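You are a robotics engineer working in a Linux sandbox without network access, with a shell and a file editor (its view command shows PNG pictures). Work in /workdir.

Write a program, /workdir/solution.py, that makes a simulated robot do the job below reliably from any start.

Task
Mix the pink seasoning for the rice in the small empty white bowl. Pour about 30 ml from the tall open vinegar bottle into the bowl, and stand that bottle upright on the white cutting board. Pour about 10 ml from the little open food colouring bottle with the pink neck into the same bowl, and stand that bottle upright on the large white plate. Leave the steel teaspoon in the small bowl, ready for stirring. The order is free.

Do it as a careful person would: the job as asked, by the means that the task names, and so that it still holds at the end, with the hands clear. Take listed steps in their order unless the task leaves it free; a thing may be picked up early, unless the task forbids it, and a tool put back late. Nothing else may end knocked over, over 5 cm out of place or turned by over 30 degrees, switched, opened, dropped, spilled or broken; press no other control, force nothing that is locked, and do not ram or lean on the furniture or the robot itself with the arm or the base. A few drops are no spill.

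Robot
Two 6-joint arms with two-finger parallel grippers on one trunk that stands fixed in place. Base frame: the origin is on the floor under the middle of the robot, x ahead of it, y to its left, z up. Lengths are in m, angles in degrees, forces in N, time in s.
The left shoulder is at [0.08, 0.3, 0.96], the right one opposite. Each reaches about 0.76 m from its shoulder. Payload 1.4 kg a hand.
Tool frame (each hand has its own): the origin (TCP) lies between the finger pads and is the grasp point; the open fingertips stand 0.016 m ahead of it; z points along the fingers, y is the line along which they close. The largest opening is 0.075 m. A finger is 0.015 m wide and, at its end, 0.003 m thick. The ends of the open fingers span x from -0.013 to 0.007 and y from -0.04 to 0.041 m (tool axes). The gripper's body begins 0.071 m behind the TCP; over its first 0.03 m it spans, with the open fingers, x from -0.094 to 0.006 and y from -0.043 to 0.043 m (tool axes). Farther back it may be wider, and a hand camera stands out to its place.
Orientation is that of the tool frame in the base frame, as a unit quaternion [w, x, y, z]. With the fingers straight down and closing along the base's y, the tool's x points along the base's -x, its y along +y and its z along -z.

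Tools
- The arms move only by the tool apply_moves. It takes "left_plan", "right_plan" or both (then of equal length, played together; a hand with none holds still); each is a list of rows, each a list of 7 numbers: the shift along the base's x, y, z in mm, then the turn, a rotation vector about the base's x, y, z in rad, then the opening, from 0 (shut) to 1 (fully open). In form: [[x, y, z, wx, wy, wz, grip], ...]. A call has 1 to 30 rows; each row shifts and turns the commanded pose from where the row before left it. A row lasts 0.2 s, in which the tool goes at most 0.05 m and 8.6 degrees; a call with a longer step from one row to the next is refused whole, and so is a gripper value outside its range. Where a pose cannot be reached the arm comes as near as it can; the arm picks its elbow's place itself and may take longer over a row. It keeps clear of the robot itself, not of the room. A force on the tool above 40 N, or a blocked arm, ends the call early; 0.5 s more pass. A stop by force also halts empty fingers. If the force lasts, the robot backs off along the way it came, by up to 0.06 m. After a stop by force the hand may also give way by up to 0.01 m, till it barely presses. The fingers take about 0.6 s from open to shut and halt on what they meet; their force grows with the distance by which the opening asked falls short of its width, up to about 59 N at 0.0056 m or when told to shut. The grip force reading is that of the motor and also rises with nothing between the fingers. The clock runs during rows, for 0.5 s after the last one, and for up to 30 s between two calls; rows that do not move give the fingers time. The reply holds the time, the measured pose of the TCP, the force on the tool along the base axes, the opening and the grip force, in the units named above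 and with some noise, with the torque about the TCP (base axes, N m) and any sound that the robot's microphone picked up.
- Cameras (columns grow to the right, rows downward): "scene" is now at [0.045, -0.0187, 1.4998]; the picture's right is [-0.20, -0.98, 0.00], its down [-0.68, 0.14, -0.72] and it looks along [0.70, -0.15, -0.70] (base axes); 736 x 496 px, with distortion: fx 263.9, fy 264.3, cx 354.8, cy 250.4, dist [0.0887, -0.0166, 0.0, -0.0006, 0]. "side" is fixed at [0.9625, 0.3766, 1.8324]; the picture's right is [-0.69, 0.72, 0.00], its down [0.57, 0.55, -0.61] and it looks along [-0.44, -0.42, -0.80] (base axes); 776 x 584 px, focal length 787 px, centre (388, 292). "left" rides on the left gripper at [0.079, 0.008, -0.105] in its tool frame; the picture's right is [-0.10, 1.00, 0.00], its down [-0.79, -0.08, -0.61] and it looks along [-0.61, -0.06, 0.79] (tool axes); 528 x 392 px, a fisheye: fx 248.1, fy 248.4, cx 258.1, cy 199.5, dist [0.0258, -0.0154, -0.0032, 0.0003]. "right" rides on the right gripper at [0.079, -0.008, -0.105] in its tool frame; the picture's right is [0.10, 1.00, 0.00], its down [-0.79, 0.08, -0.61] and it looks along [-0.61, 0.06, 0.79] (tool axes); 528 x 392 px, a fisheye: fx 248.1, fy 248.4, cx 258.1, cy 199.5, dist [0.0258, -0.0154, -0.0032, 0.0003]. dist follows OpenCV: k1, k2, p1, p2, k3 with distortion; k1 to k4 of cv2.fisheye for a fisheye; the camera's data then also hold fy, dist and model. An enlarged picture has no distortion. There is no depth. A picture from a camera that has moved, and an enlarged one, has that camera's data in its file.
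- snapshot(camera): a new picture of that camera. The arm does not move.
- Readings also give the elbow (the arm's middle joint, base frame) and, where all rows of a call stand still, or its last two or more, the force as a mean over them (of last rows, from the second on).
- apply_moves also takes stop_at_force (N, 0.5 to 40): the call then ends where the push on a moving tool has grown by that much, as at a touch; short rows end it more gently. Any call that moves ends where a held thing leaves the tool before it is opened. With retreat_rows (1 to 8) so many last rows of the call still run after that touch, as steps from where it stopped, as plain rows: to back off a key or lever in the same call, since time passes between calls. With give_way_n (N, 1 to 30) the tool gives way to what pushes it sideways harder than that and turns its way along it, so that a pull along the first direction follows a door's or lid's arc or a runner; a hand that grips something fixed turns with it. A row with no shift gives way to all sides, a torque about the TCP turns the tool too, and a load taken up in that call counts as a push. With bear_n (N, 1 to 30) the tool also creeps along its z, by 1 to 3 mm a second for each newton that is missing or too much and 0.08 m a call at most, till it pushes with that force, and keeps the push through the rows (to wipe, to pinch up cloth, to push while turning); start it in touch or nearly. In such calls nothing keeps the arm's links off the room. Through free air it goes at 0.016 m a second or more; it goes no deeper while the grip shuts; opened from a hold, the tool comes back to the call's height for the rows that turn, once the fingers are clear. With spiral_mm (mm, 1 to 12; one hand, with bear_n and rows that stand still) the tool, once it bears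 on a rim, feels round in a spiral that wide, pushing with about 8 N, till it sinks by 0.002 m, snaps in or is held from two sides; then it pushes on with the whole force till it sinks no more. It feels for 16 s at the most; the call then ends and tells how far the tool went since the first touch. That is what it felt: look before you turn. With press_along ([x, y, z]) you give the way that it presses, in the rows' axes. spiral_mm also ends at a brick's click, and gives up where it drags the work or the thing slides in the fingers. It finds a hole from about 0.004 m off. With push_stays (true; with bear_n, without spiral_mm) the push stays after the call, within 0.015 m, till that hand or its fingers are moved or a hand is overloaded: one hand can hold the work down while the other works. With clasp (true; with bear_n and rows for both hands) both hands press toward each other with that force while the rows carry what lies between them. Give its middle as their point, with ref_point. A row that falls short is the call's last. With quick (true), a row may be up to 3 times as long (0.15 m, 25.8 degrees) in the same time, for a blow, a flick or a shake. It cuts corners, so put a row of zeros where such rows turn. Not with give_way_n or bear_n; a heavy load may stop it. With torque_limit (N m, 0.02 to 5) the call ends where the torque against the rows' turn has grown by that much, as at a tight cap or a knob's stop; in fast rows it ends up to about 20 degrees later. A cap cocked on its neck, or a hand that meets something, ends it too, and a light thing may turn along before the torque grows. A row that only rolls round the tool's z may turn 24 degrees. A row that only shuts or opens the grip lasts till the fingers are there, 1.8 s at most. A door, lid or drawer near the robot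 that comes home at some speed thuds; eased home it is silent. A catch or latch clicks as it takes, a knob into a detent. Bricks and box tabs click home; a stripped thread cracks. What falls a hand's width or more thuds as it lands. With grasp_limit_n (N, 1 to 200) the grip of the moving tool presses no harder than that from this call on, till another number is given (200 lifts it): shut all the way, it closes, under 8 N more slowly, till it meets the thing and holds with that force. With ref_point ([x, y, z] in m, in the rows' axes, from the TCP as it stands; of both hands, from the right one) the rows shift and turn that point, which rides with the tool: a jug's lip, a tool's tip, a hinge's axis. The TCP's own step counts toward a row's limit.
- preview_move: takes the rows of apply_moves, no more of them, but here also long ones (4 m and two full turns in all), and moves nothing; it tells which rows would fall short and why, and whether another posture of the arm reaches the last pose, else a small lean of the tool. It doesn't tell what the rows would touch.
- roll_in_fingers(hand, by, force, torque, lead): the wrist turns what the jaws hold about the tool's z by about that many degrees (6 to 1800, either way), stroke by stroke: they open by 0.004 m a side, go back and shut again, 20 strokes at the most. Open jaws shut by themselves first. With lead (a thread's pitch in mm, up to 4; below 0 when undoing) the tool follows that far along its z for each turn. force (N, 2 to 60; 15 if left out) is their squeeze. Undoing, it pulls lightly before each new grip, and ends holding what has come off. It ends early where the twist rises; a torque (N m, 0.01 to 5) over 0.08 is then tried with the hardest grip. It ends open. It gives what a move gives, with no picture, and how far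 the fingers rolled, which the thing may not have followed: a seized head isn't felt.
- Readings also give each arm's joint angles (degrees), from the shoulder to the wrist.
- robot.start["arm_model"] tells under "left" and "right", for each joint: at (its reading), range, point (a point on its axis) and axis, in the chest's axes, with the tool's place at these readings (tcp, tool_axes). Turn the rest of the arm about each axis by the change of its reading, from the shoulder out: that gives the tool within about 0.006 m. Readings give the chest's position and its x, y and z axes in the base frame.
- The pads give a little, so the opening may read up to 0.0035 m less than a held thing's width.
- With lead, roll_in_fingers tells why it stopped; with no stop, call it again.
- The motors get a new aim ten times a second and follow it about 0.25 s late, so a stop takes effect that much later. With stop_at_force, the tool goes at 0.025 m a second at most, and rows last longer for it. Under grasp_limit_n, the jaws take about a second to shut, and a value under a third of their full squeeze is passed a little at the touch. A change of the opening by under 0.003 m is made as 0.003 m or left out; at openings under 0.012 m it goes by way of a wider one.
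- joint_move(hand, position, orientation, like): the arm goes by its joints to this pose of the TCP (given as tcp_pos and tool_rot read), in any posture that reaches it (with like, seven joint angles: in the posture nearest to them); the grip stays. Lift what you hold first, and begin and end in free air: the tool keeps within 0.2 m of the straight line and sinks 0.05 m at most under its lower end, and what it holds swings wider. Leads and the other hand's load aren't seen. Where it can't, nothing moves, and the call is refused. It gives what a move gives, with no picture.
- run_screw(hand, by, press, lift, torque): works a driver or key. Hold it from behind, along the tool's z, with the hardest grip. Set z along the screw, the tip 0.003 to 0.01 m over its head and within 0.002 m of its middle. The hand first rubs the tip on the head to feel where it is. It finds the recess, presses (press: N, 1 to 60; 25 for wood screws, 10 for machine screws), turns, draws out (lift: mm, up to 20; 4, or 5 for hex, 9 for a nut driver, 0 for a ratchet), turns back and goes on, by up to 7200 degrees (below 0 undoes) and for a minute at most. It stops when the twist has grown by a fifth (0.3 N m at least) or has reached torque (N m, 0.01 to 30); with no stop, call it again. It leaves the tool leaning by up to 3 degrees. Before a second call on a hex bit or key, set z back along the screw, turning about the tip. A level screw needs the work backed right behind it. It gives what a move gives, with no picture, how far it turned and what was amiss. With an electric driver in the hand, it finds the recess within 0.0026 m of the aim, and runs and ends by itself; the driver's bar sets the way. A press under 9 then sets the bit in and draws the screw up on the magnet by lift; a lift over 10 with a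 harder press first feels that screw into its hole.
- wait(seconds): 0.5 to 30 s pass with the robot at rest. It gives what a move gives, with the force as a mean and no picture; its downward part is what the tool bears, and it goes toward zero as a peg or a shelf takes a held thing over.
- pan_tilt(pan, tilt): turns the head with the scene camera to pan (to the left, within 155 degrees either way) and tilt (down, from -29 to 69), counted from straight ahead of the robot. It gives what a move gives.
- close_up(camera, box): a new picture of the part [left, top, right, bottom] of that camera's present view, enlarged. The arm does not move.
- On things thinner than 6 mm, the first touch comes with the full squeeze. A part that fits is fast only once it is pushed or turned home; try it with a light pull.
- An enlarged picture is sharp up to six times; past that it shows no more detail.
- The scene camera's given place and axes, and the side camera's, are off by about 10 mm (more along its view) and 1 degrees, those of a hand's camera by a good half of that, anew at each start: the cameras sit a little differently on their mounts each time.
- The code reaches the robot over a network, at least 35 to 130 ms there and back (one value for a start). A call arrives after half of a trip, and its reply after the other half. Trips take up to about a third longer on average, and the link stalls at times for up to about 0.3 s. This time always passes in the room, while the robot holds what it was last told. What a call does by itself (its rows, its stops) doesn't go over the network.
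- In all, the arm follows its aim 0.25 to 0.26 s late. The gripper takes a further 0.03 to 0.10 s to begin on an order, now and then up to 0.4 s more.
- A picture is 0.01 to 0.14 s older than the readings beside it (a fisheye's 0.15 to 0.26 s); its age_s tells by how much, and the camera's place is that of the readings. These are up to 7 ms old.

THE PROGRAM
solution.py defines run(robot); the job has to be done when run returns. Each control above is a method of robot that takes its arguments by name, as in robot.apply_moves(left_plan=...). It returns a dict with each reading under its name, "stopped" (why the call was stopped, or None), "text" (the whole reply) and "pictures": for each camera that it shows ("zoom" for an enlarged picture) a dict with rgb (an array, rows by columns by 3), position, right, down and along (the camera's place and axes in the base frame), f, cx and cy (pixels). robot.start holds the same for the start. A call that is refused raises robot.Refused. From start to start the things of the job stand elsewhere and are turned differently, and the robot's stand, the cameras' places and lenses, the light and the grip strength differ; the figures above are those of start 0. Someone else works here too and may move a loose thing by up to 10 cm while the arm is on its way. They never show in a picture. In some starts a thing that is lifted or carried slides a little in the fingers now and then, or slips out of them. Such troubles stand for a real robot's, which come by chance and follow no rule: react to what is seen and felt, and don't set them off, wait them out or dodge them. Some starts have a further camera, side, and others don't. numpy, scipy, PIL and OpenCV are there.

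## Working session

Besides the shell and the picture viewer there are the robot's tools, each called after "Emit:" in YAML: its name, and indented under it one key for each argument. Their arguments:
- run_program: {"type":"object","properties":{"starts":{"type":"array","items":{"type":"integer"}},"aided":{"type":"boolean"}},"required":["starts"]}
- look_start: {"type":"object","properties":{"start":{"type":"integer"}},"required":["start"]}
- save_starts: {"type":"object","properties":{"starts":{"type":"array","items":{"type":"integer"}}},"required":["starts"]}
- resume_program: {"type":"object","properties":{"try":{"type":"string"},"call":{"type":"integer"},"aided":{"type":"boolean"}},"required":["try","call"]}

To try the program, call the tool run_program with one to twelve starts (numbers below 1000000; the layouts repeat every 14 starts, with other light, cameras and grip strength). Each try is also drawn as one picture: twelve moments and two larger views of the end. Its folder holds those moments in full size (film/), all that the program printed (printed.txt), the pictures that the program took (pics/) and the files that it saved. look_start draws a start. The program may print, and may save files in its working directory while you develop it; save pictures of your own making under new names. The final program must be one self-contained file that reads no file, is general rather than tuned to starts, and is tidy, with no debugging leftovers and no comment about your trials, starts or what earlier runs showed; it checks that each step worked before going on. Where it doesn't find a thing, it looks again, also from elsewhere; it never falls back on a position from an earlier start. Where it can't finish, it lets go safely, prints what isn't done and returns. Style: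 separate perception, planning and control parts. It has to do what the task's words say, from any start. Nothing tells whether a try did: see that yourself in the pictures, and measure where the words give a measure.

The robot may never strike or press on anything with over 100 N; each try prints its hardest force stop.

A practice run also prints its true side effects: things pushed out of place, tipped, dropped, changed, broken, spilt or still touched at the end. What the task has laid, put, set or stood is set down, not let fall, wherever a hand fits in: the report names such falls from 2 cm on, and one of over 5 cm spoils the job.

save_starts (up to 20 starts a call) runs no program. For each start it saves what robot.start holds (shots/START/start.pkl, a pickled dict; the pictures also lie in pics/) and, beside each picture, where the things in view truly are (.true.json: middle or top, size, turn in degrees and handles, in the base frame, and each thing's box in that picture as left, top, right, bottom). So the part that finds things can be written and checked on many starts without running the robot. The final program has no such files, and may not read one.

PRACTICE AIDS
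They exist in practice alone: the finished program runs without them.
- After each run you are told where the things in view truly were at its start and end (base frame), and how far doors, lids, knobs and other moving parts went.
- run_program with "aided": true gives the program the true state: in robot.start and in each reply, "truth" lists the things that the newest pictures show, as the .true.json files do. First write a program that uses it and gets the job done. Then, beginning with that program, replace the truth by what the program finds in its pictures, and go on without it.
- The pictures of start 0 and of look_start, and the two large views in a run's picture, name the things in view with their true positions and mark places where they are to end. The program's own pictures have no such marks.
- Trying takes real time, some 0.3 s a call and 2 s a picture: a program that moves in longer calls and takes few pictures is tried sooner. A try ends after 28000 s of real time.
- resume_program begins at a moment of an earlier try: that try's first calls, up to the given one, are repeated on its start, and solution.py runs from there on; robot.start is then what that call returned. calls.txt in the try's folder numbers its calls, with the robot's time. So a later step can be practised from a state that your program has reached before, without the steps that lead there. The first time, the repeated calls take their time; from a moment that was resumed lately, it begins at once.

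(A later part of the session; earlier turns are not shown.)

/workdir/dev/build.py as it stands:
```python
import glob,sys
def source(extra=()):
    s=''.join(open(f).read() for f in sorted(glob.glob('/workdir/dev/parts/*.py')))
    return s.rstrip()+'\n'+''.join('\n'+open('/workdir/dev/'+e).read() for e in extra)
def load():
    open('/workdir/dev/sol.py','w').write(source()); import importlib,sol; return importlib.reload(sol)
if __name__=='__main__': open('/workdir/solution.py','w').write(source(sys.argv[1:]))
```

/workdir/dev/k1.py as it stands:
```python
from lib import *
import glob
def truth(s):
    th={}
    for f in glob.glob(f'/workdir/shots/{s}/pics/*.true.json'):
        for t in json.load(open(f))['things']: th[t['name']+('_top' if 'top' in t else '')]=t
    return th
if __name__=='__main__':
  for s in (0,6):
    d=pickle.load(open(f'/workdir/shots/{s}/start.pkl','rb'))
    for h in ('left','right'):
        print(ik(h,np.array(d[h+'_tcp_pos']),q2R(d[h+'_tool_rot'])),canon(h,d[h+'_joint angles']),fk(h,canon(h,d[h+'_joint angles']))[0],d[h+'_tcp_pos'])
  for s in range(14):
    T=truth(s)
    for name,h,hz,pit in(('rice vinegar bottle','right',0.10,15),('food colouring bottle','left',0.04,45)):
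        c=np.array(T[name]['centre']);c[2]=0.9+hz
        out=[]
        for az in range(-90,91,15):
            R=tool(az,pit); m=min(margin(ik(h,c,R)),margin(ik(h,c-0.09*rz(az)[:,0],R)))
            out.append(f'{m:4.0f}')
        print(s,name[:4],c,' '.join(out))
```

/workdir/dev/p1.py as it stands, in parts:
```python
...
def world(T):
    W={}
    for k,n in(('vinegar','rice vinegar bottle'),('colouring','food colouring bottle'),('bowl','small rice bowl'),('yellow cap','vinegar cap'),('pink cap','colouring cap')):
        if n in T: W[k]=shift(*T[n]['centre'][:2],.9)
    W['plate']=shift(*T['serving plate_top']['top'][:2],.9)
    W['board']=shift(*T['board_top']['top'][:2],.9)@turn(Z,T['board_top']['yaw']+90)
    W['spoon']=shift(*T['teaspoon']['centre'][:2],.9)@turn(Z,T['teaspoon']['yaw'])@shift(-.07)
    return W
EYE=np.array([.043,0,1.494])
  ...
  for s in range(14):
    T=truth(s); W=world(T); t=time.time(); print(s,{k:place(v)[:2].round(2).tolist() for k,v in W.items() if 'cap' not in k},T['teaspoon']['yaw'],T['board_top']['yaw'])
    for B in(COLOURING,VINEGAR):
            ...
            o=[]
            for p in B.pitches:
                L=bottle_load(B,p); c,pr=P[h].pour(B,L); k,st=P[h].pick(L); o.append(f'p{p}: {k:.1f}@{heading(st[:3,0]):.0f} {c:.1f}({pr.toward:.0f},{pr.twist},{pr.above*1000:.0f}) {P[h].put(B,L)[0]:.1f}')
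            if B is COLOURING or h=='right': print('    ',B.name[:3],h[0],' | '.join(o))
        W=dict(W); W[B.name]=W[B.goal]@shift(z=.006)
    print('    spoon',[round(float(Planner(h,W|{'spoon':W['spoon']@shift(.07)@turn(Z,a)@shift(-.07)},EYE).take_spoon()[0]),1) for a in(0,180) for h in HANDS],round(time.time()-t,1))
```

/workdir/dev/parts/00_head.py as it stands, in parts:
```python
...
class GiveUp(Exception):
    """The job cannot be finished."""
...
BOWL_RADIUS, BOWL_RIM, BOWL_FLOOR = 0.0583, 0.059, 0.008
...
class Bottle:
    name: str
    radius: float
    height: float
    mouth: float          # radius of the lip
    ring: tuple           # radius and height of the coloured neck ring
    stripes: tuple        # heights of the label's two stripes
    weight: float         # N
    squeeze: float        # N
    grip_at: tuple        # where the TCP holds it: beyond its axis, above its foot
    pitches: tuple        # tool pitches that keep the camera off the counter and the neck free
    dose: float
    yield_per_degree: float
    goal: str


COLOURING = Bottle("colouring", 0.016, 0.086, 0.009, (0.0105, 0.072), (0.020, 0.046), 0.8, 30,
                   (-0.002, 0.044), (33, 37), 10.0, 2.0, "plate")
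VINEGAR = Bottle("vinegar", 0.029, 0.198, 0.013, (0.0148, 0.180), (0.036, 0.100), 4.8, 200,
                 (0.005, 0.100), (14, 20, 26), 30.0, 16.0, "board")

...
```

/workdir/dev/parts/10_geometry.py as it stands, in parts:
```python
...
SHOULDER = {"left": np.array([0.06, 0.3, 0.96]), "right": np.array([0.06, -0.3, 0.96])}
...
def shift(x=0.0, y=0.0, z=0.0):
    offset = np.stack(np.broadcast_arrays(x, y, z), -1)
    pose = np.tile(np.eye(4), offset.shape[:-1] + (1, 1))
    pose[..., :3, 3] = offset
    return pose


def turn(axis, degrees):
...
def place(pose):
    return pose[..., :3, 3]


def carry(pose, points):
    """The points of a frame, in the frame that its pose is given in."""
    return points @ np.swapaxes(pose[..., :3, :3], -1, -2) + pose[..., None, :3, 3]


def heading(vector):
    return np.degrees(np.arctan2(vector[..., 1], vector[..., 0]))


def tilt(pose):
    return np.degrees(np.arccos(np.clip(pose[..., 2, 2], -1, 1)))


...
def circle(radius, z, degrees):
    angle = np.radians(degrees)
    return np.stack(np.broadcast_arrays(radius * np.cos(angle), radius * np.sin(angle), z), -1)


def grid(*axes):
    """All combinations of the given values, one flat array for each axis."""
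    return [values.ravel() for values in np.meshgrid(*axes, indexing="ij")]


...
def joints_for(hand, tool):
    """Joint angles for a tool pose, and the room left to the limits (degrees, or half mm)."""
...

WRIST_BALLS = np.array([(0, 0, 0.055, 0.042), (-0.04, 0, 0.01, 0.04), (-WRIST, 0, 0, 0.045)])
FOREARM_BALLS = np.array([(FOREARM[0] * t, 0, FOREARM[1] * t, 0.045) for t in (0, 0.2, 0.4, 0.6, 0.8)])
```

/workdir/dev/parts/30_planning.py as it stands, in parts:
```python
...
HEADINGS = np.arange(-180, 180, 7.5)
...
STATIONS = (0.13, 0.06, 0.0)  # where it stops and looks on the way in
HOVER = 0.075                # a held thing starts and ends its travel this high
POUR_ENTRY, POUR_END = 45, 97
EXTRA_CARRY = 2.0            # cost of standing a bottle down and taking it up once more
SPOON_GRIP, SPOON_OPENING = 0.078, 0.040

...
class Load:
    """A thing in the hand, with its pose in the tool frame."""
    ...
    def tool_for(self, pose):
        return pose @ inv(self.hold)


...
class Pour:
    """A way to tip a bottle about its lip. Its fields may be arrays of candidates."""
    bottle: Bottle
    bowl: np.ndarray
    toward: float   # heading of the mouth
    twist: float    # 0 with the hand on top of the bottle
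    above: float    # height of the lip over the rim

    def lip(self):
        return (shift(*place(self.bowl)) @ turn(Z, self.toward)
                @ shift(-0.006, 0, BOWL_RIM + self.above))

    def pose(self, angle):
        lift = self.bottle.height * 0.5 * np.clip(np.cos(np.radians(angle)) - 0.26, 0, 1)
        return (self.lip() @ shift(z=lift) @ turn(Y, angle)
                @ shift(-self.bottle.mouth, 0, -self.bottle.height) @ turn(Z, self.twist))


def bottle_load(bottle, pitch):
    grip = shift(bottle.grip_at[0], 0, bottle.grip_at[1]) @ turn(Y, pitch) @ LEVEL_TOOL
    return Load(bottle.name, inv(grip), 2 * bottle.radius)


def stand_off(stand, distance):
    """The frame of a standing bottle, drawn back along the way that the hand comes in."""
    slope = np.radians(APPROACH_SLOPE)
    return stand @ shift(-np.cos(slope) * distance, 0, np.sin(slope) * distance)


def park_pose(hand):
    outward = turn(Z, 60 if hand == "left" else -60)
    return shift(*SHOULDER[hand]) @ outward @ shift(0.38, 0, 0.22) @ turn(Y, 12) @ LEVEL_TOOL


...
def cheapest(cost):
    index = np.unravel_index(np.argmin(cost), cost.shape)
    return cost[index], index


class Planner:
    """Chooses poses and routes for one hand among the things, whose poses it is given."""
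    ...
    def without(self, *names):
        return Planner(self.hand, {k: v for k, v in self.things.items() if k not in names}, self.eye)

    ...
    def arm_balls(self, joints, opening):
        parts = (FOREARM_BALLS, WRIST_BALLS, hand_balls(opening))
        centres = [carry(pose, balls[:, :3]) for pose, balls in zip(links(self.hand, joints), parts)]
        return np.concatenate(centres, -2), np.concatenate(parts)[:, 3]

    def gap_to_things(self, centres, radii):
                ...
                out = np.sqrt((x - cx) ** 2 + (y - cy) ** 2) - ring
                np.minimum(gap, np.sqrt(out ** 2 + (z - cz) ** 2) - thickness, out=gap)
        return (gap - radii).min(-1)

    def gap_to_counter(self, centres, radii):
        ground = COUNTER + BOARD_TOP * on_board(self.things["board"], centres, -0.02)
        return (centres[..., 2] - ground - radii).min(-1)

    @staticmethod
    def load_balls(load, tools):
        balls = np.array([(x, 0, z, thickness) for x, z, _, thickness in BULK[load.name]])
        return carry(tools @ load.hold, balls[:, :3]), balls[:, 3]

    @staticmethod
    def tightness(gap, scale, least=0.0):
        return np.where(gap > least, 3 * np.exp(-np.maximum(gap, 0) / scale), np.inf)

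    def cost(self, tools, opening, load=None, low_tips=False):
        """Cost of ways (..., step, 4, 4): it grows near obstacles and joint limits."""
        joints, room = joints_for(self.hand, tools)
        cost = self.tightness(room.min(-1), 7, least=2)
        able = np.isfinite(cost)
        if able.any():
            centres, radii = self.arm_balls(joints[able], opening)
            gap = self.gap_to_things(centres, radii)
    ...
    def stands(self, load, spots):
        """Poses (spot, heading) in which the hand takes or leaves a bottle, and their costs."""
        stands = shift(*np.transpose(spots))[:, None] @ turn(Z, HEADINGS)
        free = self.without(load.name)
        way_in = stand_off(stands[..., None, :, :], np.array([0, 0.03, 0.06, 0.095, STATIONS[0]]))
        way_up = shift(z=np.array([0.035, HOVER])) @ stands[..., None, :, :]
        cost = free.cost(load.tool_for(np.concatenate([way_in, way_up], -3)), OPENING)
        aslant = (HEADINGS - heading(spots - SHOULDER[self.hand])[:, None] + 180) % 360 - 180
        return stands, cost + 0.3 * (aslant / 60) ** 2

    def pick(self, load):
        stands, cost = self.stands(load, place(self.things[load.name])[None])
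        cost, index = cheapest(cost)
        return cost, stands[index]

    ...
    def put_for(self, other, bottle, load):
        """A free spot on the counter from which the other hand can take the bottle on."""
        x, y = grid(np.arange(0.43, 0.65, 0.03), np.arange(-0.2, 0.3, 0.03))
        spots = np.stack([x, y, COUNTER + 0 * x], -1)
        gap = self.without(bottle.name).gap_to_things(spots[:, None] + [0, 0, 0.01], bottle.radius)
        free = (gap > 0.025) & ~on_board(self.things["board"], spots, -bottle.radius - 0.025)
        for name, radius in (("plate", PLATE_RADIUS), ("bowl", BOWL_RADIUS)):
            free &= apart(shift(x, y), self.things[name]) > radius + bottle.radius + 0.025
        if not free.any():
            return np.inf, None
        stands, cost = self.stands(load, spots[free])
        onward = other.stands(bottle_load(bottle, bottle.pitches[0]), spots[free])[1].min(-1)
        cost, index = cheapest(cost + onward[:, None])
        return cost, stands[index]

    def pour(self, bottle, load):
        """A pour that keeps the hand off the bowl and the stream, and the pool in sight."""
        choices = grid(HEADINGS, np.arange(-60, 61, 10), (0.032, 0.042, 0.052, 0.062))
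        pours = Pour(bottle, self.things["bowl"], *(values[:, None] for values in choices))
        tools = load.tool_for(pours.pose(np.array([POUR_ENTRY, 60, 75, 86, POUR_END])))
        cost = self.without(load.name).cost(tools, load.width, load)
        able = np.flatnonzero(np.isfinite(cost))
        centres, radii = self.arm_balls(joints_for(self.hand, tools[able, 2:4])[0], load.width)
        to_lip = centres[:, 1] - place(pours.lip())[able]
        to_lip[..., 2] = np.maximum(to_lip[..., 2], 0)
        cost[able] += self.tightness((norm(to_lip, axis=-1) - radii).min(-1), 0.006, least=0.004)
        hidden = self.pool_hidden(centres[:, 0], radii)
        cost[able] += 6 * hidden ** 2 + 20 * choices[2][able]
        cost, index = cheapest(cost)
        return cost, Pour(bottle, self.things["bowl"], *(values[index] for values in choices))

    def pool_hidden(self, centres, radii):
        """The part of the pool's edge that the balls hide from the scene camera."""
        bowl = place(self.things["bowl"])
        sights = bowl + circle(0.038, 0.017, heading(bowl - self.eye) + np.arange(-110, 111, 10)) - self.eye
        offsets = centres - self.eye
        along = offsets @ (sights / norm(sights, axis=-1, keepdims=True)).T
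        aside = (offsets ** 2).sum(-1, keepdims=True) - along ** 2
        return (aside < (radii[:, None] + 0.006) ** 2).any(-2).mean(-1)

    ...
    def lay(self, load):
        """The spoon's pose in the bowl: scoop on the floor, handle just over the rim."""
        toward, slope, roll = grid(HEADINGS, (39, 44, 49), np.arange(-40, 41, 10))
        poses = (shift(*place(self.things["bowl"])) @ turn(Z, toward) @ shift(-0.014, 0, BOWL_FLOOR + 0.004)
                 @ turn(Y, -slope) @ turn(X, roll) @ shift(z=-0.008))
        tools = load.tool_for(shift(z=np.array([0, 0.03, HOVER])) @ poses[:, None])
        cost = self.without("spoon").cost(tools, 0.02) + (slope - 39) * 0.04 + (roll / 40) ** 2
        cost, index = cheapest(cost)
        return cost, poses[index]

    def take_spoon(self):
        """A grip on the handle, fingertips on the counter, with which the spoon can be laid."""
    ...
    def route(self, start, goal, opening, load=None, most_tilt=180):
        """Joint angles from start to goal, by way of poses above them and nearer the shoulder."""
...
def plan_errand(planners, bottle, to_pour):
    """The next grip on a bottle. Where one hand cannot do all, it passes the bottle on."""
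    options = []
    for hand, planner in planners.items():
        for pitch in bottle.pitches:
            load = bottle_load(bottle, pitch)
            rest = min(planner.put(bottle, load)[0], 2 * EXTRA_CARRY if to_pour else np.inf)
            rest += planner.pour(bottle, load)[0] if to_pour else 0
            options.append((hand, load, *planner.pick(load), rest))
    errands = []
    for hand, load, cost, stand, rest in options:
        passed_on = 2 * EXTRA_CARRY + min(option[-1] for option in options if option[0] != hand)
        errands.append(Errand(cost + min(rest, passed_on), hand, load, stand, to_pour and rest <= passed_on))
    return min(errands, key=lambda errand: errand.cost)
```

```bash
cd /workdir/dev; python3 - <<'E'
import re
def sub(f,a,b,n=1):
    s=open(f).read(); assert a in s,(f,a); open(f,'w').write(s.replace(a,b))
h='parts/00_head.py'; p='parts/30_planning.py'
sub(h,'''    grip_at: tuple        # where the TCP holds it: beyond its axis, above its foot
    pitches: tuple        # tool pitches that keep the camera off the counter and the neck free
''','''    grips: tuple          # TCP beyond the axis, TCP above the foot, pitch of the tool
''')
sub(h,'(-0.002, 0.044), (33, 37), 10.0','((-0.002, 0.050, 30), (-0.002, 0.045, 34), (-0.002, 0.044, 39)), 10.0')
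sub(h,'(0.005, 0.100), (14, 20, 26), 30.0','((0.005, 0.110, 8), (0.005, 0.102, 15), (0.005, 0.098, 23)), 30.0')
sub(h,'4.8, 200','4.5, 200')
sub(p,'''def bottle_load(bottle, pitch):
    grip = shift(bottle.grip_at[0], 0, bottle.grip_at[1]) @ turn(Y, pitch) @ LEVEL_TOOL
    return Load(bottle.name, inv(grip), 2 * bottle.radius)''','''def bottle_loads(bottle):
    return [Load(bottle.name, inv(shift(beyond, 0, height) @ turn(Y, pitch) @ LEVEL_TOOL), 2 * bottle.radius)
            for beyond, height, pitch in bottle.grips]''')
sub(p,'HOVER = 0.075                # a held thing starts and ends its travel this high','HOVER = 0.03                 # a held bottle starts and ends its travel this high')
sub(p,"way_up = shift(z=np.array([0.035, HOVER])) @ stands[..., None, :, :]","way_up = shift(z=HOVER) @ stands[..., None, :, :]")
sub(p,"bottle_load(bottle, bottle.pitches[0])","bottle_loads(bottle)[1]")
sub(p,"""        for pitch in bottle.pitches:
            load = bottle_load(bottle, pitch)
""","""        for load in bottle_loads(bottle):
""")
sub(p,"20 * choices[2][able]","50 * (choices[2][able] - 0.03)")
sub(p,"np.arange(-60, 61, 10), (0.032","np.arange(-50, 51, 10), (0.032")
sub(p,"np.array([0, 0.03, HOVER])","np.array([0, 0.03, SPOON_HOVER])")
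sub(p,"SPOON_GRIP, SPOON_OPENING = 0.078, 0.040","SPOON_GRIP, SPOON_OPENING, SPOON_HOVER = 0.078, 0.040, 0.06")
sub('p1.py',"""for p in B.pitches:
                L=bottle_load(B,p);""","""for p,L in zip([g[2] for g in B.grips],bottle_loads(B)):
                pass;""")
sub('p1.py',"turn(Z,T['teaspoon']['yaw'])","turn(Z,T['teaspoon']['yaw']+180)")
sub('p1.py',"for a in(0,180) for","for a in(0,) for")
sub('p1.py',"print(s,{k:place(v)[:2].round(2).tolist() for k,v in W.items() if 'cap' not in k},T['teaspoon']['yaw'],T['board_top']['yaw'])","print(s)")
E
python3 p1.py | sed 's/inf(-180,-50,32)/-/g; s/inf@-180/-/g'
```

```text
0
     col l p30: 3.1@-38 4.4(75,-50,62) 0.5 | p34: - 4.5(75,-50,62) 0.4 | p39: - 4.9(75,-50,62) 0.2
     col r p30: 2.6@38 3.3(112,-30,62) inf | p34: 2.8@38 3.5(112,-30,62) inf | p39: 2.9@38 3.7(-75,40,62) inf
     vin r p8: 0.2@23 2.3(112,-40,62) 1.3 | p15: 0.1@23 2.4(112,-30,62) 2.8 | p23: 0.0@23 2.4(112,-30,62) inf
    spoon [inf, 2.2] 0.6
1
     col l p30: 0.5@-30 - 0.5 | p34: 0.2@-30 - 0.4 | p39: 0.1@-38 - 0.2
     col r p30: 0.5@45 2.9(-75,40,62) 0.5 | p34: 0.2@45 3.1(-82,40,62) 0.5 | p39: 0.1@45 3.5(-90,40,62) 0.7
     vin r p8: 0.5@38 2.3(90,-50,62) 0.3 | p15: 0.3@38 2.4(105,-30,62) 0.5 | p23: 0.2@38 2.6(105,-30,62) 1.2
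    spoon [inf, 2.5] 0.7
2
     col l p30: 0.8@-45 4.0(-120,40,62) 0.5 | p34: 0.6@-45 4.0(75,-50,62) 0.4 | p39: 0.5@-45 4.7(82,-50,62) 0.2
     col r p30: 1.6@68 3.6(112,-40,62) inf | p34: 1.4@68 4.2(120,-40,62) inf | p39: 0.7@30 4.6(-82,50,62) inf
     vin r p8: 0.1@7 2.3(112,-50,62) 0.4 | p15: 0.0@7 2.5(112,-40,62) 0.8 | p23: 0.0@7 2.7(112,-40,62) 2.2
    spoon [4.2, 3.4] 0.6
3
     col l p30: 0.5@-7 - 0.5 | p34: 0.3@-7 - 0.4 | p39: 0.1@-7 - 0.2
     col r p30: 0.6@7 2.8(-75,40,62) 0.7 | p34: 0.4@15 2.9(98,-40,62) 0.8 | p39: 0.2@23 3.1(-75,40,62) 1.6
     vin r p8: 0.2@0 2.3(90,-40,62) 0.7 | p15: 0.0@0 2.3(105,-30,62) 1.1 | p23: 0.0@0 2.4(105,-30,62) 2.5
    spoon [inf, 3.4] 0.6
4
     col l p30: 0.4@-30 7.6(52,-50,52) 0.5 | p34: 0.2@-30 - 0.4 | p39: 0.0@-30 - 0.2
     col r p30: 0.5@45 3.7(120,-50,62) inf | p34: 0.2@45 4.0(120,-50,62) inf | p39: 0.0@38 5.0(-82,50,62) inf
     vin r p8: 0.1@-7 2.3(105,-50,62) 1.3 | p15: 0.1@-7 2.6(105,-50,62) 2.8 | p23: 0.1@-7 2.9(105,-50,62) inf
    spoon [inf, 4.5] 0.4
5
     col l p30: 0.8@-68 4.0(75,-50,62) 0.5 | p34: 0.5@-60 4.2(75,-50,62) 0.4 | p39: 0.3@-60 4.9(82,-50,62) 0.2
     col r p30: 2.5@30 3.8(112,-40,62) inf | p34: 3.9@38 4.0(-75,50,62) inf | p39: - 4.6(-82,50,62) inf
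     vin r p8: 0.2@-15 2.3(105,-50,62) 0.5 | p15: 0.1@0 2.6(112,-40,62) 0.9 | p23: 0.0@7 2.8(112,-40,62) 2.2
    spoon [4.8, 2.5] 0.6
6
     col l p30: 0.6@-45 5.0(68,-50,62) 0.5 | p34: 0.3@-38 5.5(68,-50,62) 0.4 | p39: 0.2@-45 7.8(52,-50,52) 0.3
     col r p30: 1.4@30 3.0(105,-40,62) inf | p34: 1.2@30 3.2(105,-40,62) inf | p39: 1.2@30 3.5(112,-40,62) inf
     vin r p8: 0.1@15 2.3(98,-40,62) 0.7 | p15: 0.1@15 2.4(112,-30,62) 1.3 | p23: 0.0@15 2.5(112,-30,62) 3.1
    spoon [2.4, 4.2] 0.6
7
     col l p30: 0.8@-30 - 0.5 | p34: 1.1@-30 - 0.4 | p39: - - 0.2
     col r p30: 1.2@15 2.8(98,-50,62) 2.4 | p34: 1.8@15 2.9(98,-50,62) inf | p39: - 3.4(-75,40,62) inf
     vin r p8: 0.1@7 2.3(82,-50,62) 3.1 | p15: 0.1@7 2.5(98,-40,62) inf | p23: 0.1@7 2.6(98,-40,62) inf
    spoon [inf, 2.7] 0.5
8
     col l p30: 0.4@-23 4.5(68,-50,62) 0.5 | p34: 0.2@-23 5.5(75,-50,62) 0.4 | p39: 0.0@-23 6.6(52,-50,62) 0.2
     col r p30: 1.6@30 3.5(112,-40,62) inf | p34: 2.4@30 3.8(-60,40,62) inf | p39: - 3.9(-60,40,62) inf
     vin r p8: 0.2@38 2.3(105,-40,62) 0.6 | p15: 0.1@23 2.5(105,-40,62) 1.1 | p23: 0.0@23 2.6(112,-40,62) 2.7
    spoon [6.3, 3.5] 0.6
9
     col l p30: 0.5@-15 3.0(-112,40,62) 0.5 | p34: 0.3@-23 3.1(-112,40,62) 0.4 | p39: 0.1@-23 3.6(75,-40,62) 0.2
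     col r p30: 0.6@23 4.6(-68,50,62) inf | p34: 0.3@23 5.6(-75,50,62) inf | p39: 0.2@23 6.7(-75,50,52) inf
     vin r p8: 0.2@45 2.3(120,-50,62) 0.4 | p15: 0.1@45 2.7(120,-50,62) 0.8 | p23: 0.1@45 2.9(120,-50,62) 2.1
    spoon [inf, 5.3] 0.6
10
     col l p30: 0.5@-23 - 0.5 | p34: 0.2@-23 - 0.4 | p39: 0.1@-23 - 0.2
     col r p30: 0.6@7 3.7(-90,50,62) 0.6 | p34: 0.4@7 4.6(-98,50,62) 0.7 | p39: 0.2@7 5.5(-98,50,62) 1.2
     vin r p8: 0.2@7 2.3(90,-50,62) 3.0 | p15: 0.1@7 2.6(98,-50,62) inf | p23: 0.0@7 2.9(98,-50,62) inf
    spoon [7.4, 4.0] 0.6
11
     col l p30: 0.5@0 3.1(-105,40,62) 0.5 | p34: 0.3@-7 3.2(-112,40,62) 0.4 | p39: 0.1@-15 3.5(-112,40,62) 0.2
     col r p30: 0.5@45 5.2(-68,50,62) inf | p34: 0.2@53 5.8(-68,50,62) inf | p39: 0.1@53 9.1(-60,50,52) inf
     vin r p8: 0.3@-30 2.3(112,-50,62) 0.8 | p15: 0.1@-23 2.7(120,-50,62) 1.5 | p23: 0.1@-15 3.0(120,-50,62) inf
    spoon [2.6, 5.4] 0.6
12
     col l p30: 0.5@-30 - 0.5 | p34: 0.3@-30 - 0.4 | p39: 0.1@-38 - 0.2
     col r p30: 0.5@30 - 1.1 | p34: 0.3@30 - 1.7 | p39: 0.1@38 - inf
     vin r p8: 0.2@45 2.3(105,-50,62) 1.3 | p15: 0.1@38 2.7(112,-50,62) 2.8 | p23: 0.1@38 3.1(105,-50,62) inf
    spoon [inf, 5.0] 0.5
13
     col l p30: 0.5@-15 7.0(45,-50,62) 0.5 | p34: 0.2@-15 - 0.4 | p39: 0.1@-15 - 0.2
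     col r p30: 0.8@23 2.9(105,-40,62) inf | p34: 0.7@30 3.0(105,-40,62) inf | p39: 1.1@30 3.4(-75,40,62) inf
     vin r p8: 0.4@30 2.3(98,-40,62) 1.0 | p15: 0.2@30 2.4(105,-30,62) 1.7 | p23: 0.1@7 2.5(105,-30,62) inf
    spoon [4.7, 3.6] 0.6
```

```bash
cd /workdir/dev; cat > ed.py <<'E'
def sub(f,a,b):
    f={'h':'parts/00_head.py','g':'parts/10_geometry.py','v':'parts/20_perception.py','p':'parts/30_planning.py','c':'parts/40_control.py','j':'parts/50_job.py'}.get(f,f)
    f='/workdir/dev/'+f; s=open(f).read(); assert s.count(a)>=1,(f,a); open(f,'w').write(s.replace(a,b))
E
python3 - <<'E'
from ed import sub
sub('p','''    above: float    # height of the lip over the rim

    def lip(self):
        return (shift(*place(self.bowl)) @ turn(Z, self.toward)
                @ shift(-0.006, 0, BOWL_RIM + self.above))
''','''    above: float    # height of the lip over the rim
    dx: float       # the lip's offset from the middle of the bowl
    dy: float

    def lip(self):
        return (shift(*place(self.bowl)) @ shift(self.dx, self.dy) @ turn(Z, self.toward)
                @ shift(-0.004, 0, BOWL_RIM + self.above))
''')
sub('p',"self.bottle.height * 0.5 * np.clip(np.cos(np.radians(angle)) - 0.26, 0, 1)","self.bottle.height * np.maximum(np.cos(np.radians(angle)) - 0.17, 0)")
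sub('p',"POUR_ENTRY, POUR_END = 45, 97","POUR_ENTRY, POUR_END = 55, 94")
sub('p',"""        choices = grid(HEADINGS, np.arange(-50, 51, 10), (0.032, 0.042, 0.052, 0.062))
""","""        toward, twist, above, nearer = grid(HEADINGS, np.arange(-70, 71, 10),
                                            (0.03, 0.038, 0.046, 0.056), (0, 0.015))
        dx, dy, _ = circle(nearer, 0, heading(SHOULDER[self.hand] - place(self.things["bowl"]))).T
        choices = toward, twist, above, dx, dy
""")
sub('p',"np.array([POUR_ENTRY, 60, 75, 86, POUR_END])","np.array([POUR_ENTRY, 68, 80, 88, POUR_END])")
sub('p',"6 * hidden ** 2 + 50 * (choices[2][able] - 0.03)","6 * hidden ** 2 + (40 * (above - 0.03) + 50 * nearer + (twist / 70) ** 4)[able]")
sub('p',"""        to_lip = centres[:, 1] - place(pours.lip())[able]
        to_lip[..., 2] = np.maximum(to_lip[..., 2], 0)
        cost[able] += self.tightness((norm(to_lip, axis=-1) - radii).min(-1), 0.006, least=0.004)
""","""        cost[able] += self.tightness(self.gap_to_stream(bottle, load, twist[able]), 0.004, least=0.006)
""")
sub('p',"""        centres, radii = self.arm_balls(joints_for(self.hand, tools[able, 2:4])[0], load.width)
""","")
sub('p',"self.pool_hidden(centres[:, 0], radii)","self.pool_hidden(*self.arm_balls(joints_for(self.hand, tools[able, 2])[0], load.width))")
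sub('p',"""    def pool_hidden(""","""    @staticmethod
    def gap_to_stream(bottle, load, twist):
        \"\"\"How far beside the stream the edge of the lower finger passes the bottle's mouth.\"\"\"
        edge = carry(inv(load.hold), FINGER_EDGE)
        beyond_axis = np.interp(bottle.height, edge[:, 2], edge[:, 0])
        angle = np.radians(np.abs(twist))
        return bottle.radius * np.cos(angle) - beyond_axis * np.sin(angle)

    def pool_hidden(""")
sub('g',"WRIST_BALLS =","FINGER_EDGE = np.array([(-0.005, 0, 0.016), (-0.049, 0, -0.031), (-0.093, 0, -0.051)])\nWRIST_BALLS =")
sub('h',"((-0.002, 0.050, 30), (-0.002, 0.045, 34), (-0.002, 0.044, 39))","((-0.004, 0.051, 29), (-0.004, 0.046, 33), (-0.003, 0.044, 38))")
sub('p1.py',"{pr.above*1000:.0f})","{pr.above*1000:.0f},{np.hypot(pr.dx,pr.dy)*1000:.0f})")
sub('p1.py',"if B is COLOURING or h=='right':","if B is COLOURING or h=='right' and s%3==0:")
E
python3 p1.py | sed 's/inf(-180,-70,30,0)/-/g; s/inf@-180/-/g' | grep -v spoon | cut -c5-
```

```text
 col l p29: - 3.5(75,-50,56,0) 0.5 | p33: - 3.6(75,-50,56,0) 0.4 | p38: - 4.5(75,-40,46,0) 0.2
 col r p29: 3.0@38 2.4(-75,40,56,0) inf | p33: - 2.6(-75,40,56,0) inf | p38: - 2.6(-82,30,56,0) inf
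 vin r p8: 0.2@23 1.2(105,-30,46,0) 1.3 | p15: 0.1@23 1.3(112,-40,46,0) 2.8 | p23: 0.0@23 1.3(120,-40,46,0) inf

 col l p29: 0.6@-30 6.5(38,-60,30,15) 0.5 | p33: 0.3@-30 8.1(-165,60,30,15) 0.4 | p38: 0.1@-38 - 0.3
 col r p29: 0.6@45 1.7(-82,40,56,0) 0.6 | p33: 0.3@45 1.9(-90,40,56,0) 0.5 | p38: 0.1@45 2.2(-90,40,56,0) 0.6

 col l p29: 0.9@-45 3.1(75,-50,56,0) 0.5 | p33: 0.7@-45 3.6(82,-50,56,0) 0.4 | p38: 0.6@-45 4.0(82,-50,56,0) 0.2
 col r p29: 1.8@68 2.8(-68,40,56,0) inf | p33: 1.5@15 3.1(-68,40,56,0) inf | p38: 0.8@30 3.6(-82,40,46,0) inf

 col l p29: 0.6@-7 5.9(30,-60,38,15) 0.5 | p33: 0.3@-7 6.7(-172,60,38,15) 0.4 | p38: 0.1@-7 - 0.3
 col r p29: 0.7@7 1.7(98,-30,46,0) 0.6 | p33: 0.4@15 1.7(-75,30,56,0) 0.7 | p38: 0.2@23 1.8(-82,30,56,0) 1.3
 vin r p8: 0.2@0 1.2(90,-30,46,0) 0.7 | p15: 0.0@0 1.2(90,-30,46,0) 1.1 | p23: 0.0@0 1.3(98,-30,46,0) 2.5

 col l p29: 0.6@-30 4.1(82,-60,56,0) 0.5 | p33: 0.3@-30 4.4(82,-60,56,0) 0.4 | p38: 0.0@-30 7.0(82,-50,46,15) 0.2
 col r p29: 0.6@38 2.7(-82,50,56,0) 3.2 | p33: 0.3@45 2.9(-82,50,56,0) inf | p38: 0.1@38 3.5(-82,50,56,0) inf

 col l p29: 0.9@-7 3.1(75,-50,56,0) 0.5 | p33: 0.6@-60 3.5(75,-50,56,0) 0.4 | p38: 0.3@-60 3.5(82,-50,56,0) 0.2
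 col r p29: 2.4@30 3.0(-68,40,56,0) inf | p33: 3.2@30 3.4(-82,50,56,0) inf | p38: - 3.6(-82,50,56,0) inf

 col l p29: 0.7@-45 4.0(75,-50,56,0) 0.6 | p33: 0.4@-38 4.2(75,-50,56,0) 0.4 | p38: 0.2@-38 4.9(75,-50,56,0) 0.3
 col r p29: 1.6@30 2.0(-75,40,56,0) inf | p33: 1.3@30 2.2(-75,40,56,0) inf | p38: 1.2@30 2.5(-75,40,56,0) inf
 vin r p8: 0.1@15 1.2(105,-40,46,0) 0.7 | p15: 0.1@15 1.3(112,-40,46,0) 1.3 | p23: 0.0@15 1.4(120,-40,46,0) 3.1

 col l p29: 0.8@-30 11.2(60,-60,30,15) 0.5 | p33: 0.9@-30 - 0.4 | p38: - - 0.2
 col r p29: 1.2@15 1.7(-75,40,56,0) 2.0 | p33: 1.5@15 1.8(-82,40,56,0) inf | p38: - 2.1(-90,40,56,0) inf

 col l p29: 0.6@-23 3.4(75,-50,56,0) 0.5 | p33: 0.3@-23 3.8(75,-50,56,0) 0.4 | p38: 0.1@-23 4.4(75,-50,56,0) 0.2
 col r p29: 1.6@30 3.0(-52,40,56,0) inf | p33: 1.9@30 3.2(-52,40,56,0) inf | p38: - 3.7(-60,40,56,0) inf

 col l p29: 0.6@-15 2.0(75,-40,56,0) 0.5 | p33: 0.3@-23 2.4(68,-40,56,0) 0.4 | p38: 0.1@-23 2.5(75,-40,56,0) 0.2
 col r p29: 0.7@23 3.6(-75,50,56,0) inf | p33: 0.4@23 3.8(-75,50,56,0) inf | p38: 0.2@23 4.4(-75,50,56,0) inf
 vin r p8: 0.2@45 1.5(128,-50,46,0) 0.4 | p15: 0.1@45 1.7(128,-50,46,0) 0.8 | p23: 0.1@45 2.1(120,-50,56,0) 2.1

 col l p29: 0.6@-23 - 0.5 | p33: 0.3@-23 - 0.4 | p38: 0.1@-23 - 0.2
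 col r p29: 0.7@7 2.7(-98,50,56,0) 0.6 | p33: 0.4@7 2.9(-98,50,56,0) 0.6 | p38: 0.2@7 3.8(-105,50,56,0) 1.1

 col l p29: 0.7@0 2.0(75,-40,56,0) 0.5 | p33: 0.3@-7 2.2(75,-40,56,0) 0.4 | p38: 0.1@-23 2.3(75,-40,56,0) 0.2
 col r p29: 0.6@45 3.9(-75,50,56,0) inf | p33: 0.3@53 4.4(-75,50,56,0) inf | p38: 0.1@53 5.0(-75,50,56,0) inf

 col l p29: 0.6@-30 5.5(-150,60,46,0) 0.5 | p33: 0.4@-30 6.2(-150,60,56,15) 0.4 | p38: 0.1@-38 - 0.2
 col r p29: 0.6@30 5.4(-98,60,56,0) 1.0 | p33: 0.4@30 5.1(-90,60,56,0) 1.4 | p38: 0.1@38 7.7(-98,50,56,15) inf
 vin r p8: 0.2@45 1.6(112,-50,46,0) 1.3 | p15: 0.1@38 1.7(112,-50,46,0) 2.8 | p23: 0.1@38 2.2(112,-60,56,0) inf

 col l p29: 0.6@-15 4.5(30,-60,46,15) 0.5 | p33: 0.3@-15 5.1(-165,60,56,0) 0.4 | p38: 0.1@-15 7.4(82,-50,46,15) 0.2
 col r p29: 0.9@23 1.8(-75,40,56,0) inf | p33: 0.7@23 2.2(-75,40,56,0) inf | p38: 0.9@30 2.4(-82,30,46,0) inf
```

```bash
cd /workdir/dev; cat > p2.py <<'E'
from p1 import *
def parts(P,tools,op,load=None):
    j,room=joints_for(P.hand,tools); c,r=P.arm_balls(j,op); o=f'room {room.min():.0f} '
    for n in P.things:
        if n in BULK:
            Q=Planner(P.hand,{n:P.things[n]},EYE); g=Q.gap_to_things(c,r).min()
            if load: g=min(g,Q.gap_to_things(*Q.load_balls(load,tools)).min())
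            if g<.03: o+=f'{n} {g*1000:.0f} '
    return o+f'floor {P.gap_to_counter(c,r).min()*1000:.0f}'
if __name__=='__main__':
  for s in range(14):
    W=world(truth(s)); B=COLOURING; P={h:Planner(h,W,EYE) for h in HANDS}; e=plan_errand(P,B,True); p=P[e.hand]; L=e.load
    print(s,e.hand,e.pours,round(e.cost,1),'pick',parts(p.without(B.name),L.tool_for(stand_off(e.stand,np.array([0,.03,.06,.095,.13]))),.075),end=' | ')
    c,pr=p.pour(B,L); t=L.tool_for(pr.pose(np.array([55,68,80,88,94])))
    print(f'pour {c:.1f} ({pr.toward},{pr.twist},{pr.above})',parts(p.without(B.name),t,L.width,L),'hid %.2f'%p.pool_hidden(*p.arm_balls(joints_for(e.hand,t[2])[0],L.width)),'stream %.1f'%(p.gap_to_stream(B,L,pr.twist)*1000))
E
python3 p2.py
```

```text
0 right True 9.4 pick room 41 bowl 3 floor 10 | pour 2.4 (-75.0,40,0.056) room 19 floor 95 hid 0.35 stream 12.2
1 right True 2.7 pick room 47 floor 15 | pour 1.9 (-90.0,40,0.056) room 14 floor 95 hid 0.09 stream 11.5
2 left True 4.5 pick room 48 plate 28 floor 10 | pour 3.1 (75.0,-50,0.056) room 17 floor 94 hid 0.43 stream 10.3
3 right True 2.9 pick room 42 floor 15 | pour 1.7 (-75.0,30,0.056) room 15 floor 97 hid 0.00 stream 13.3
4 left True 5.0 pick room 41 floor 15 | pour 4.4 (82.5,-60,0.056) room 11 bowl 30 floor 88 hid 0.48 stream 7.0
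5 left True 4.1 pick room 37 floor 26 | pour 3.5 (82.5,-50,0.056) room 11 bowl 28 floor 87 hid 0.35 stream 6.3
6 left True 4.9 pick room 63 floor 15 | pour 4.2 (75.0,-50,0.056) room 6 floor 93 hid 0.43 stream 9.4
7 right True 4.9 pick room 20 bowl 26 floor 10 | pour 1.7 (-75.0,40,0.056) room 18 floor 95 hid 0.00 stream 12.2
8 left True 4.4 pick room 61 floor 15 | pour 3.8 (75.0,-50,0.056) room 9 floor 93 hid 0.43 stream 9.4
9 left True 2.8 pick room 43 floor 26 | pour 2.5 (75.0,-40,0.056) room 18 floor 93 hid 0.30 stream 8.9
10 right True 3.9 pick room 53 floor 15 | pour 2.9 (-97.5,50,0.056) room 10 vinegar 26 floor 93 hid 0.22 stream 9.4
11 left True 2.7 pick room 33 floor 26 | pour 2.3 (75.0,-40,0.056) room 15 floor 93 hid 0.22 stream 8.9
12 left True 6.7 pick room 43 floor 10 | pour 5.5 (-150.0,60,0.046) room 6 bowl 23 floor 81 hid 0.61 stream 8.0
13 left True 5.6 pick room 59 floor 10 | pour 4.5 (30.0,-60,0.046) room 13 bowl 21 floor 81 hid 0.43 stream 8.0
```

```bash
cd /workdir/dev; python3 - <<'E'
from ed import sub
sub('p',"POUR_ENTRY, POUR_END = 55, 94","POUR_REST, POUR_START, POUR_END = 60, 72, 94")
sub('p',"np.array([POUR_ENTRY, 68, 80, 88, POUR_END])","np.array([POUR_REST, POUR_START, 80, 88, POUR_END])")
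sub('p',"""        hidden = self.pool_hidden(*self.arm_balls(joints_for(self.hand, tools[able, 2])[0], load.width))
        cost[able] += 6 * hidden ** 2 + (40 * (above - 0.03) + 50 * nearer + (twist / 70) ** 4)[able]
""","""        cost[able] += self.pool_hidden(tools[able, 0], load) ** 2
        cost += 40 * (above - 0.03) + 50 * nearer + (twist / 70) ** 4
""")
sub('p',"""    def pool_hidden(self, centres, radii):
        \"\"\"The part of the pool's edge that the balls hide from the scene camera.\"\"\"
""","""    def rest(self, pour, load):
        \"\"\"Where the bottle waits between pours: tipped back, with the pool in full view.\"\"\"
        dx, dy, up = grid(*[np.arange(-0.06, 0.061, 0.015)] * 2, (0, 0.02, 0.04))
        rests = shift(dx, dy, up) @ pour.pose(POUR_REST)
        halfway = shift(dx / 2, dy / 2, up / 2) @ pour.pose((POUR_REST + POUR_START) / 2)
        tools = load.tool_for(np.stack([rests, halfway], 1))
        cost = self.without(load.name).cost(tools, load.width, load)
        cost += 6 * self.pool_hidden(tools[:, 0], load) + 200 * (dx ** 2 + dy ** 2 + up ** 2)
        return rests[cheapest(cost)[1]]

    def pool_hidden(self, tools, load):
        \"\"\"The part of the pool's edge that arm and bottle hide from the scene camera.\"\"\"
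        arm = self.arm_balls(joints_for(self.hand, tools)[0], load.width)
        held = self.load_balls(load, tools)
        centres, radii = np.concatenate([arm[0], held[0]], -2), np.concatenate([arm[1], held[1]])
""")
sub('p',"(radii[:, None] + 0.006)","(radii[:, None] + 0.004)")
sub('p',"free.cost(load.tool_for(np.concatenate([way_in, way_up], -3)), OPENING)","free.cost(load.tool_for(np.concatenate([way_in, way_up], -3)), load.opening)")
sub('p','''    def tool_for(self, pose):''','''    @property
    def opening(self):
        """How far the fingers open to take or leave it."""
        return min(self.width + 0.028, OPENING)

    def tool_for(self, pose):''')
sub('p',"SPOON_GRIP, SPOON_OPENING, SPOON_HOVER = 0.078, 0.040, 0.06","SPOON_GRIP, SPOON_WIDTH, SPOON_HOVER = 0.078, 0.008, 0.06")
sub('p',"cost(tools, SPOON_OPENING, low_tips=True)","cost(tools, SPOON_WIDTH + 0.028, low_tips=True)")
sub('p',"inv(grips[index]), 0.006)","inv(grips[index]), SPOON_WIDTH)")
E
cat > p2.py <<'E'
from p1 import *
def parts(P,tools,op,load=None):
    j,room=joints_for(P.hand,tools); c,r=P.arm_balls(j,op); o=f'room {room.min():.0f} '
    for n in P.things:
        if n in BULK:
            Q=Planner(P.hand,{n:P.things[n]},EYE); g=Q.gap_to_things(c,r).min()
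            if load: g=min(g,Q.gap_to_things(*Q.load_balls(load,tools)).min())
            if g<.025: o+=f'{n} {g*1000:.0f} '
    return o
def sim(W,verbose=True):
    W=dict(W); out=[]; worst=0
    def do(B,to_pour):
        nonlocal worst
        P={h:Planner(h,W,EYE) for h in HANDS}; e=plan_errand(P,B,to_pour); p=P[e.hand]; L=e.load; o=P['left' if e.hand=='right' else 'right']
        if not np.isfinite(e.cost): raise GiveUp(B.name+' errand')
        t=f'{B.name[:3]} {e.hand[0]} {p.pick(L)[0]:.1f} '+parts(p.without(B.name),L.tool_for(stand_off(e.stand,np.array([0,.03,.06,.095,.13]))),L.opening)
        p.route(park_pose(e.hand),L.tool_for(stand_off(e.stand,.13)),L.opening); at=L.tool_for(shift(z=HOVER)@e.stand)
        if e.pours:
            c,pr=p.pour(B,L); T=L.tool_for(pr.pose(np.array([60,72,80,88,94]))); r=p.rest(pr,L)
            t+=f'| pour {c:.1f} ({pr.toward:.0f},{pr.twist},{pr.above}) '+parts(p.without(B.name),T,L.width,L)+'hid %.2f rest %s '%(p.pool_hidden(L.tool_for(r),L),((place(r)-place(pr.pose(60)))*1000).round())
            p.route(at,L.tool_for(r),L.width,L,65); at=L.tool_for(r)
        c,st=p.put(B,L) if e.pours or not to_pour else (np.inf,None); done=c<2*EXTRA_CARRY or (np.isfinite(c) and B is VINEGAR)
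        if not done: c,st=p.put_for(o,B,L)
        if not np.isfinite(c): raise GiveUp(B.name+' put')
        p.route(at,L.tool_for(shift(z=HOVER)@st),L.width,L,65)
        t+=f'| {"put" if done else "relay"} {c:.1f} {place(st)[:2].round(2)}'; W[B.name]=shift(*place(st)); out.append(t)
        P[e.hand].route(L.tool_for(stand_off(st,.13)),park_pose(e.hand),L.opening)
        return e.pours,done
    try:
        P={h:Planner(h,W,EYE) for h in HANDS}
        if plan_errand({h:p.without('vinegar') for h,p in P.items()},COLOURING,True).cost+EXTRA_CARRY<plan_errand(P,COLOURING,True).cost: do(VINEGAR,False)
        for B in(COLOURING,VINEGAR):
            todo=True
            for k in range(4):
                a,b=do(B,todo); todo&=not a
                if b: break
            else: raise GiveUp('loop')
        c,L,h=min(((*Planner(h,W,EYE).take_spoon(),h) for h in HANDS),key=lambda o:o[0]); 
        if not np.isfinite(c): raise GiveUp('spoon')
        p=Planner(h,W,EYE); c2,po=p.lay(L); out.append(f'spoon {h} {c-c2:.1f} pitch {90-tilt(inv(L.hold)@turn(X,180)):.0f} '+parts(p.without('spoon'),L.tool_for(W['spoon'])[None],.036)+f'| lay {c2:.1f} '+parts(p.without('spoon'),L.tool_for(po)[None],.02))
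    except (GiveUp,Setback) as x: out.append('FAIL '+str(x))
    return out
if __name__=='__main__':
  for s in range(14):
    t=time.time(); o=sim(world(truth(s))); print(s,round(time.time()-t,1),'\n     '.join(o))
E
python3 p2.py
```

```text
0 2.5 col l 2.9 room 25 bowl 4 | pour 1.6 (-128,50,0.046) room 26 bowl 24 hid 0.00 rest [ 0. 15.  0.] | put 0.5 [0.56 0.22]
     vin r 0.2 room 54 | pour 1.2 (105,-30,0.046) room 28 bowl 22 hid 0.00 rest [0. 0. 0.] | put 1.3 [ 0.75 -0.12]
     spoon right 0.3 pitch 78 room 31 | lay 1.9 room 72 bowl 8 
1 2.4 col r 0.3 room 47 | pour 1.5 (-82,40,0.046) room 22 vinegar 23 bowl 23 hid 0.00 rest [-15.   0.  20.] | put 0.4 [0.44 0.2 ]
     vin r 0.5 room 23 | pour 1.2 (90,-40,0.046) room 40 bowl 22 hid 0.00 rest [0. 0. 0.] | put 0.3 [ 0.73 -0.17]
     spoon right 0.6 pitch 86 room 25 | lay 1.9 room 49 bowl 8 
2 2.4 col l 0.6 room 51 | pour 1.8 (-128,50,0.046) room 23 bowl 22 hid 0.00 rest [ 0. 15.  0.] | put 0.4 [0.52 0.27]
     vin r 0.1 room 39 | pour 1.3 (105,-40,0.046) room 30 bowl 22 hid 0.00 rest [  0. -15.   0.] | put 0.4 [ 0.71 -0.07]
     spoon right 0.9 pitch 69 room 28 | lay 2.6 room 69 bowl 8 
3 2.5 col r 0.4 room 42 | pour 1.3 (-82,30,0.046) room 21 bowl 25 hid 0.00 rest [-15.  15.   0.] | put 0.7 [0.44 0.22]
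     vin r 0.2 room 36 | pour 1.2 (98,-30,0.046) room 32 bowl 22 hid 0.00 rest [0. 0. 0.] | put 0.7 [ 0.73 -0.12]
     spoon right 1.3 pitch 77 room 33 bowl 17 | lay 2.0 room 69 bowl 8 
4 2.2 col l 0.2 room 41 | pour 2.5 (-135,60,0.046) room 18 bowl 20 hid 0.00 rest [ 0. 15.  0.] | put 0.4 [0.49 0.27]
     vin r 0.1 room 55 | pour 1.4 (105,-40,0.046) room 20 bowl 22 hid 0.00 rest [-15. -15.   0.] | put 1.3 [ 0.75 -0.12]
     spoon right 0.1 pitch 70 room 38 | lay 4.3 room 8 bowl 3 
5 2.5 col l 0.5 room 61 | pour 1.8 (-135,50,0.046) room 22 bowl 22 hid 0.00 rest [ 0. 15.  0.] | put 0.4 [0.52 0.27]
     vin l 0.3 room 28 | pour 1.3 (-105,40,0.046) room 23 bowl 22 hid 0.00 rest [ 0. 15.  0.] | put 0.3 [0.72 0.13]
     spoon right 0.5 pitch 78 room 31 | lay 1.9 room 50 bowl 8 
6 2.8 col l 0.3 room 63 | pour 2.1 (-142,50,0.046) room 14 bowl 22 hid 0.00 rest [ 0. 15.  0.] | put 0.4 [0.43 0.37]
     vin r 0.1 room 42 | pour 1.2 (98,-40,0.046) room 43 bowl 22 hid 0.00 rest [0. 0. 0.] | put 0.7 [ 0.71 -0.07]
     spoon left 0.4 pitch 78 room 27 | lay 2.0 room 38 bowl 8 
7 2.6 col r 1.2 room 20 | pour 1.4 (-82,40,0.046) room 24 bowl 25 hid 0.00 rest [-15.   0.  20.] | put 2.0 [0.47 0.24]
     vin r 0.1 room 57 | pour 1.2 (90,-40,0.046) room 40 bowl 22 hid 0.00 rest [0. 0. 0.] | put 3.1 [ 0.75 -0.12]
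     spoon right 0.3 pitch 70 room 31 | lay 2.4 room 69 bowl 8 
8 3.1 col l 0.2 room 61 | pour 1.9 (-142,50,0.046) room 17 bowl 22 hid 0.00 rest [ 0. 15.  0.] | put 0.4 [0.47 0.38]
     vin l 0.2 room 52 | pour 1.4 (-112,40,0.046) room 19 bowl 22 hid 0.00 rest [ 0. 15.  0.] | put 0.2 [0.72 0.13]
     spoon right 1.3 pitch 77 room 30 bowl 18 | lay 2.0 room 65 bowl 8 
9 3.0 col l 0.1 room 43 | pour 1.7 (-128,40,0.046) room 24 bowl 21 hid 0.00 rest [ 0. 15.  0.] | put 0.2 [0.52 0.27]
     vin r 0.2 room 46 | pour 1.4 (112,-40,0.046) room 19 bowl 22 hid 0.00 rest [  0. -15.   0.] | put 0.4 [ 0.71 -0.07]
     spoon right 0.5 pitch 78 room 26 | lay 4.8 room 3 bowl 4 
10 2.3 col r 0.4 room 62 | pour 2.4 (98,-60,0.046) room 22 vinegar 24 bowl 20 hid 0.00 rest [-15.   0.  20.] | put 0.6 [0.46 0.2 ]
     vin r 0.2 room 33 | pour 1.4 (98,-40,0.046) room 20 bowl 22 hid 0.00 rest [-15. -15.   0.] | put 3.0 [ 0.75 -0.12]
     spoon right 1.5 pitch 83 room 10 | lay 2.5 room 28 bowl 8 
11 2.8 col l 0.1 room 33 | pour 1.7 (75,-40,0.046) room 22 bowl 21 hid 0.00 rest [-15.   0.  20.] | put 0.2 [0.52 0.32]
     vin r 0.3 room 33 | pour 1.5 (112,-50,0.046) room 33 bowl 21 hid 0.00 rest [  0. -15.   0.] | put 0.8 [ 0.71 -0.02]
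     spoon left 0.7 pitch 78 room 27 | lay 1.9 room 65 bowl 8 
12 2.6 col l 0.6 room 43 | pour 2.4 (-135,60,0.038) room 15 bowl 16 hid 0.00 rest [-15.  15.  20.] | put 0.5 [0.48 0.23]
     vin r 0.2 room 37 | pour 1.5 (98,-50,0.046) room 28 bowl 21 hid 0.00 rest [  0. -15.   0.] | put 1.3 [ 0.75 -0.12]
     spoon right 1.7 pitch 86 room 4 | lay 3.3 room 25 bowl 4 
13 3.1 col l 0.3 room 62 | pour 2.4 (-142,60,0.046) room 21 bowl 20 hid 0.00 rest [-15.  15.  20.] | put 0.4 [0.52 0.27]
     vin l 0.2 room 56 | pour 1.5 (-112,50,0.046) room 26 bowl 21 hid 0.00 rest [ 0. 15.  0.] | put 0.3 [0.72 0.13]
     spoon right 0.4 pitch 70 room 32 | lay 3.1 room 15 bowl 4 
```

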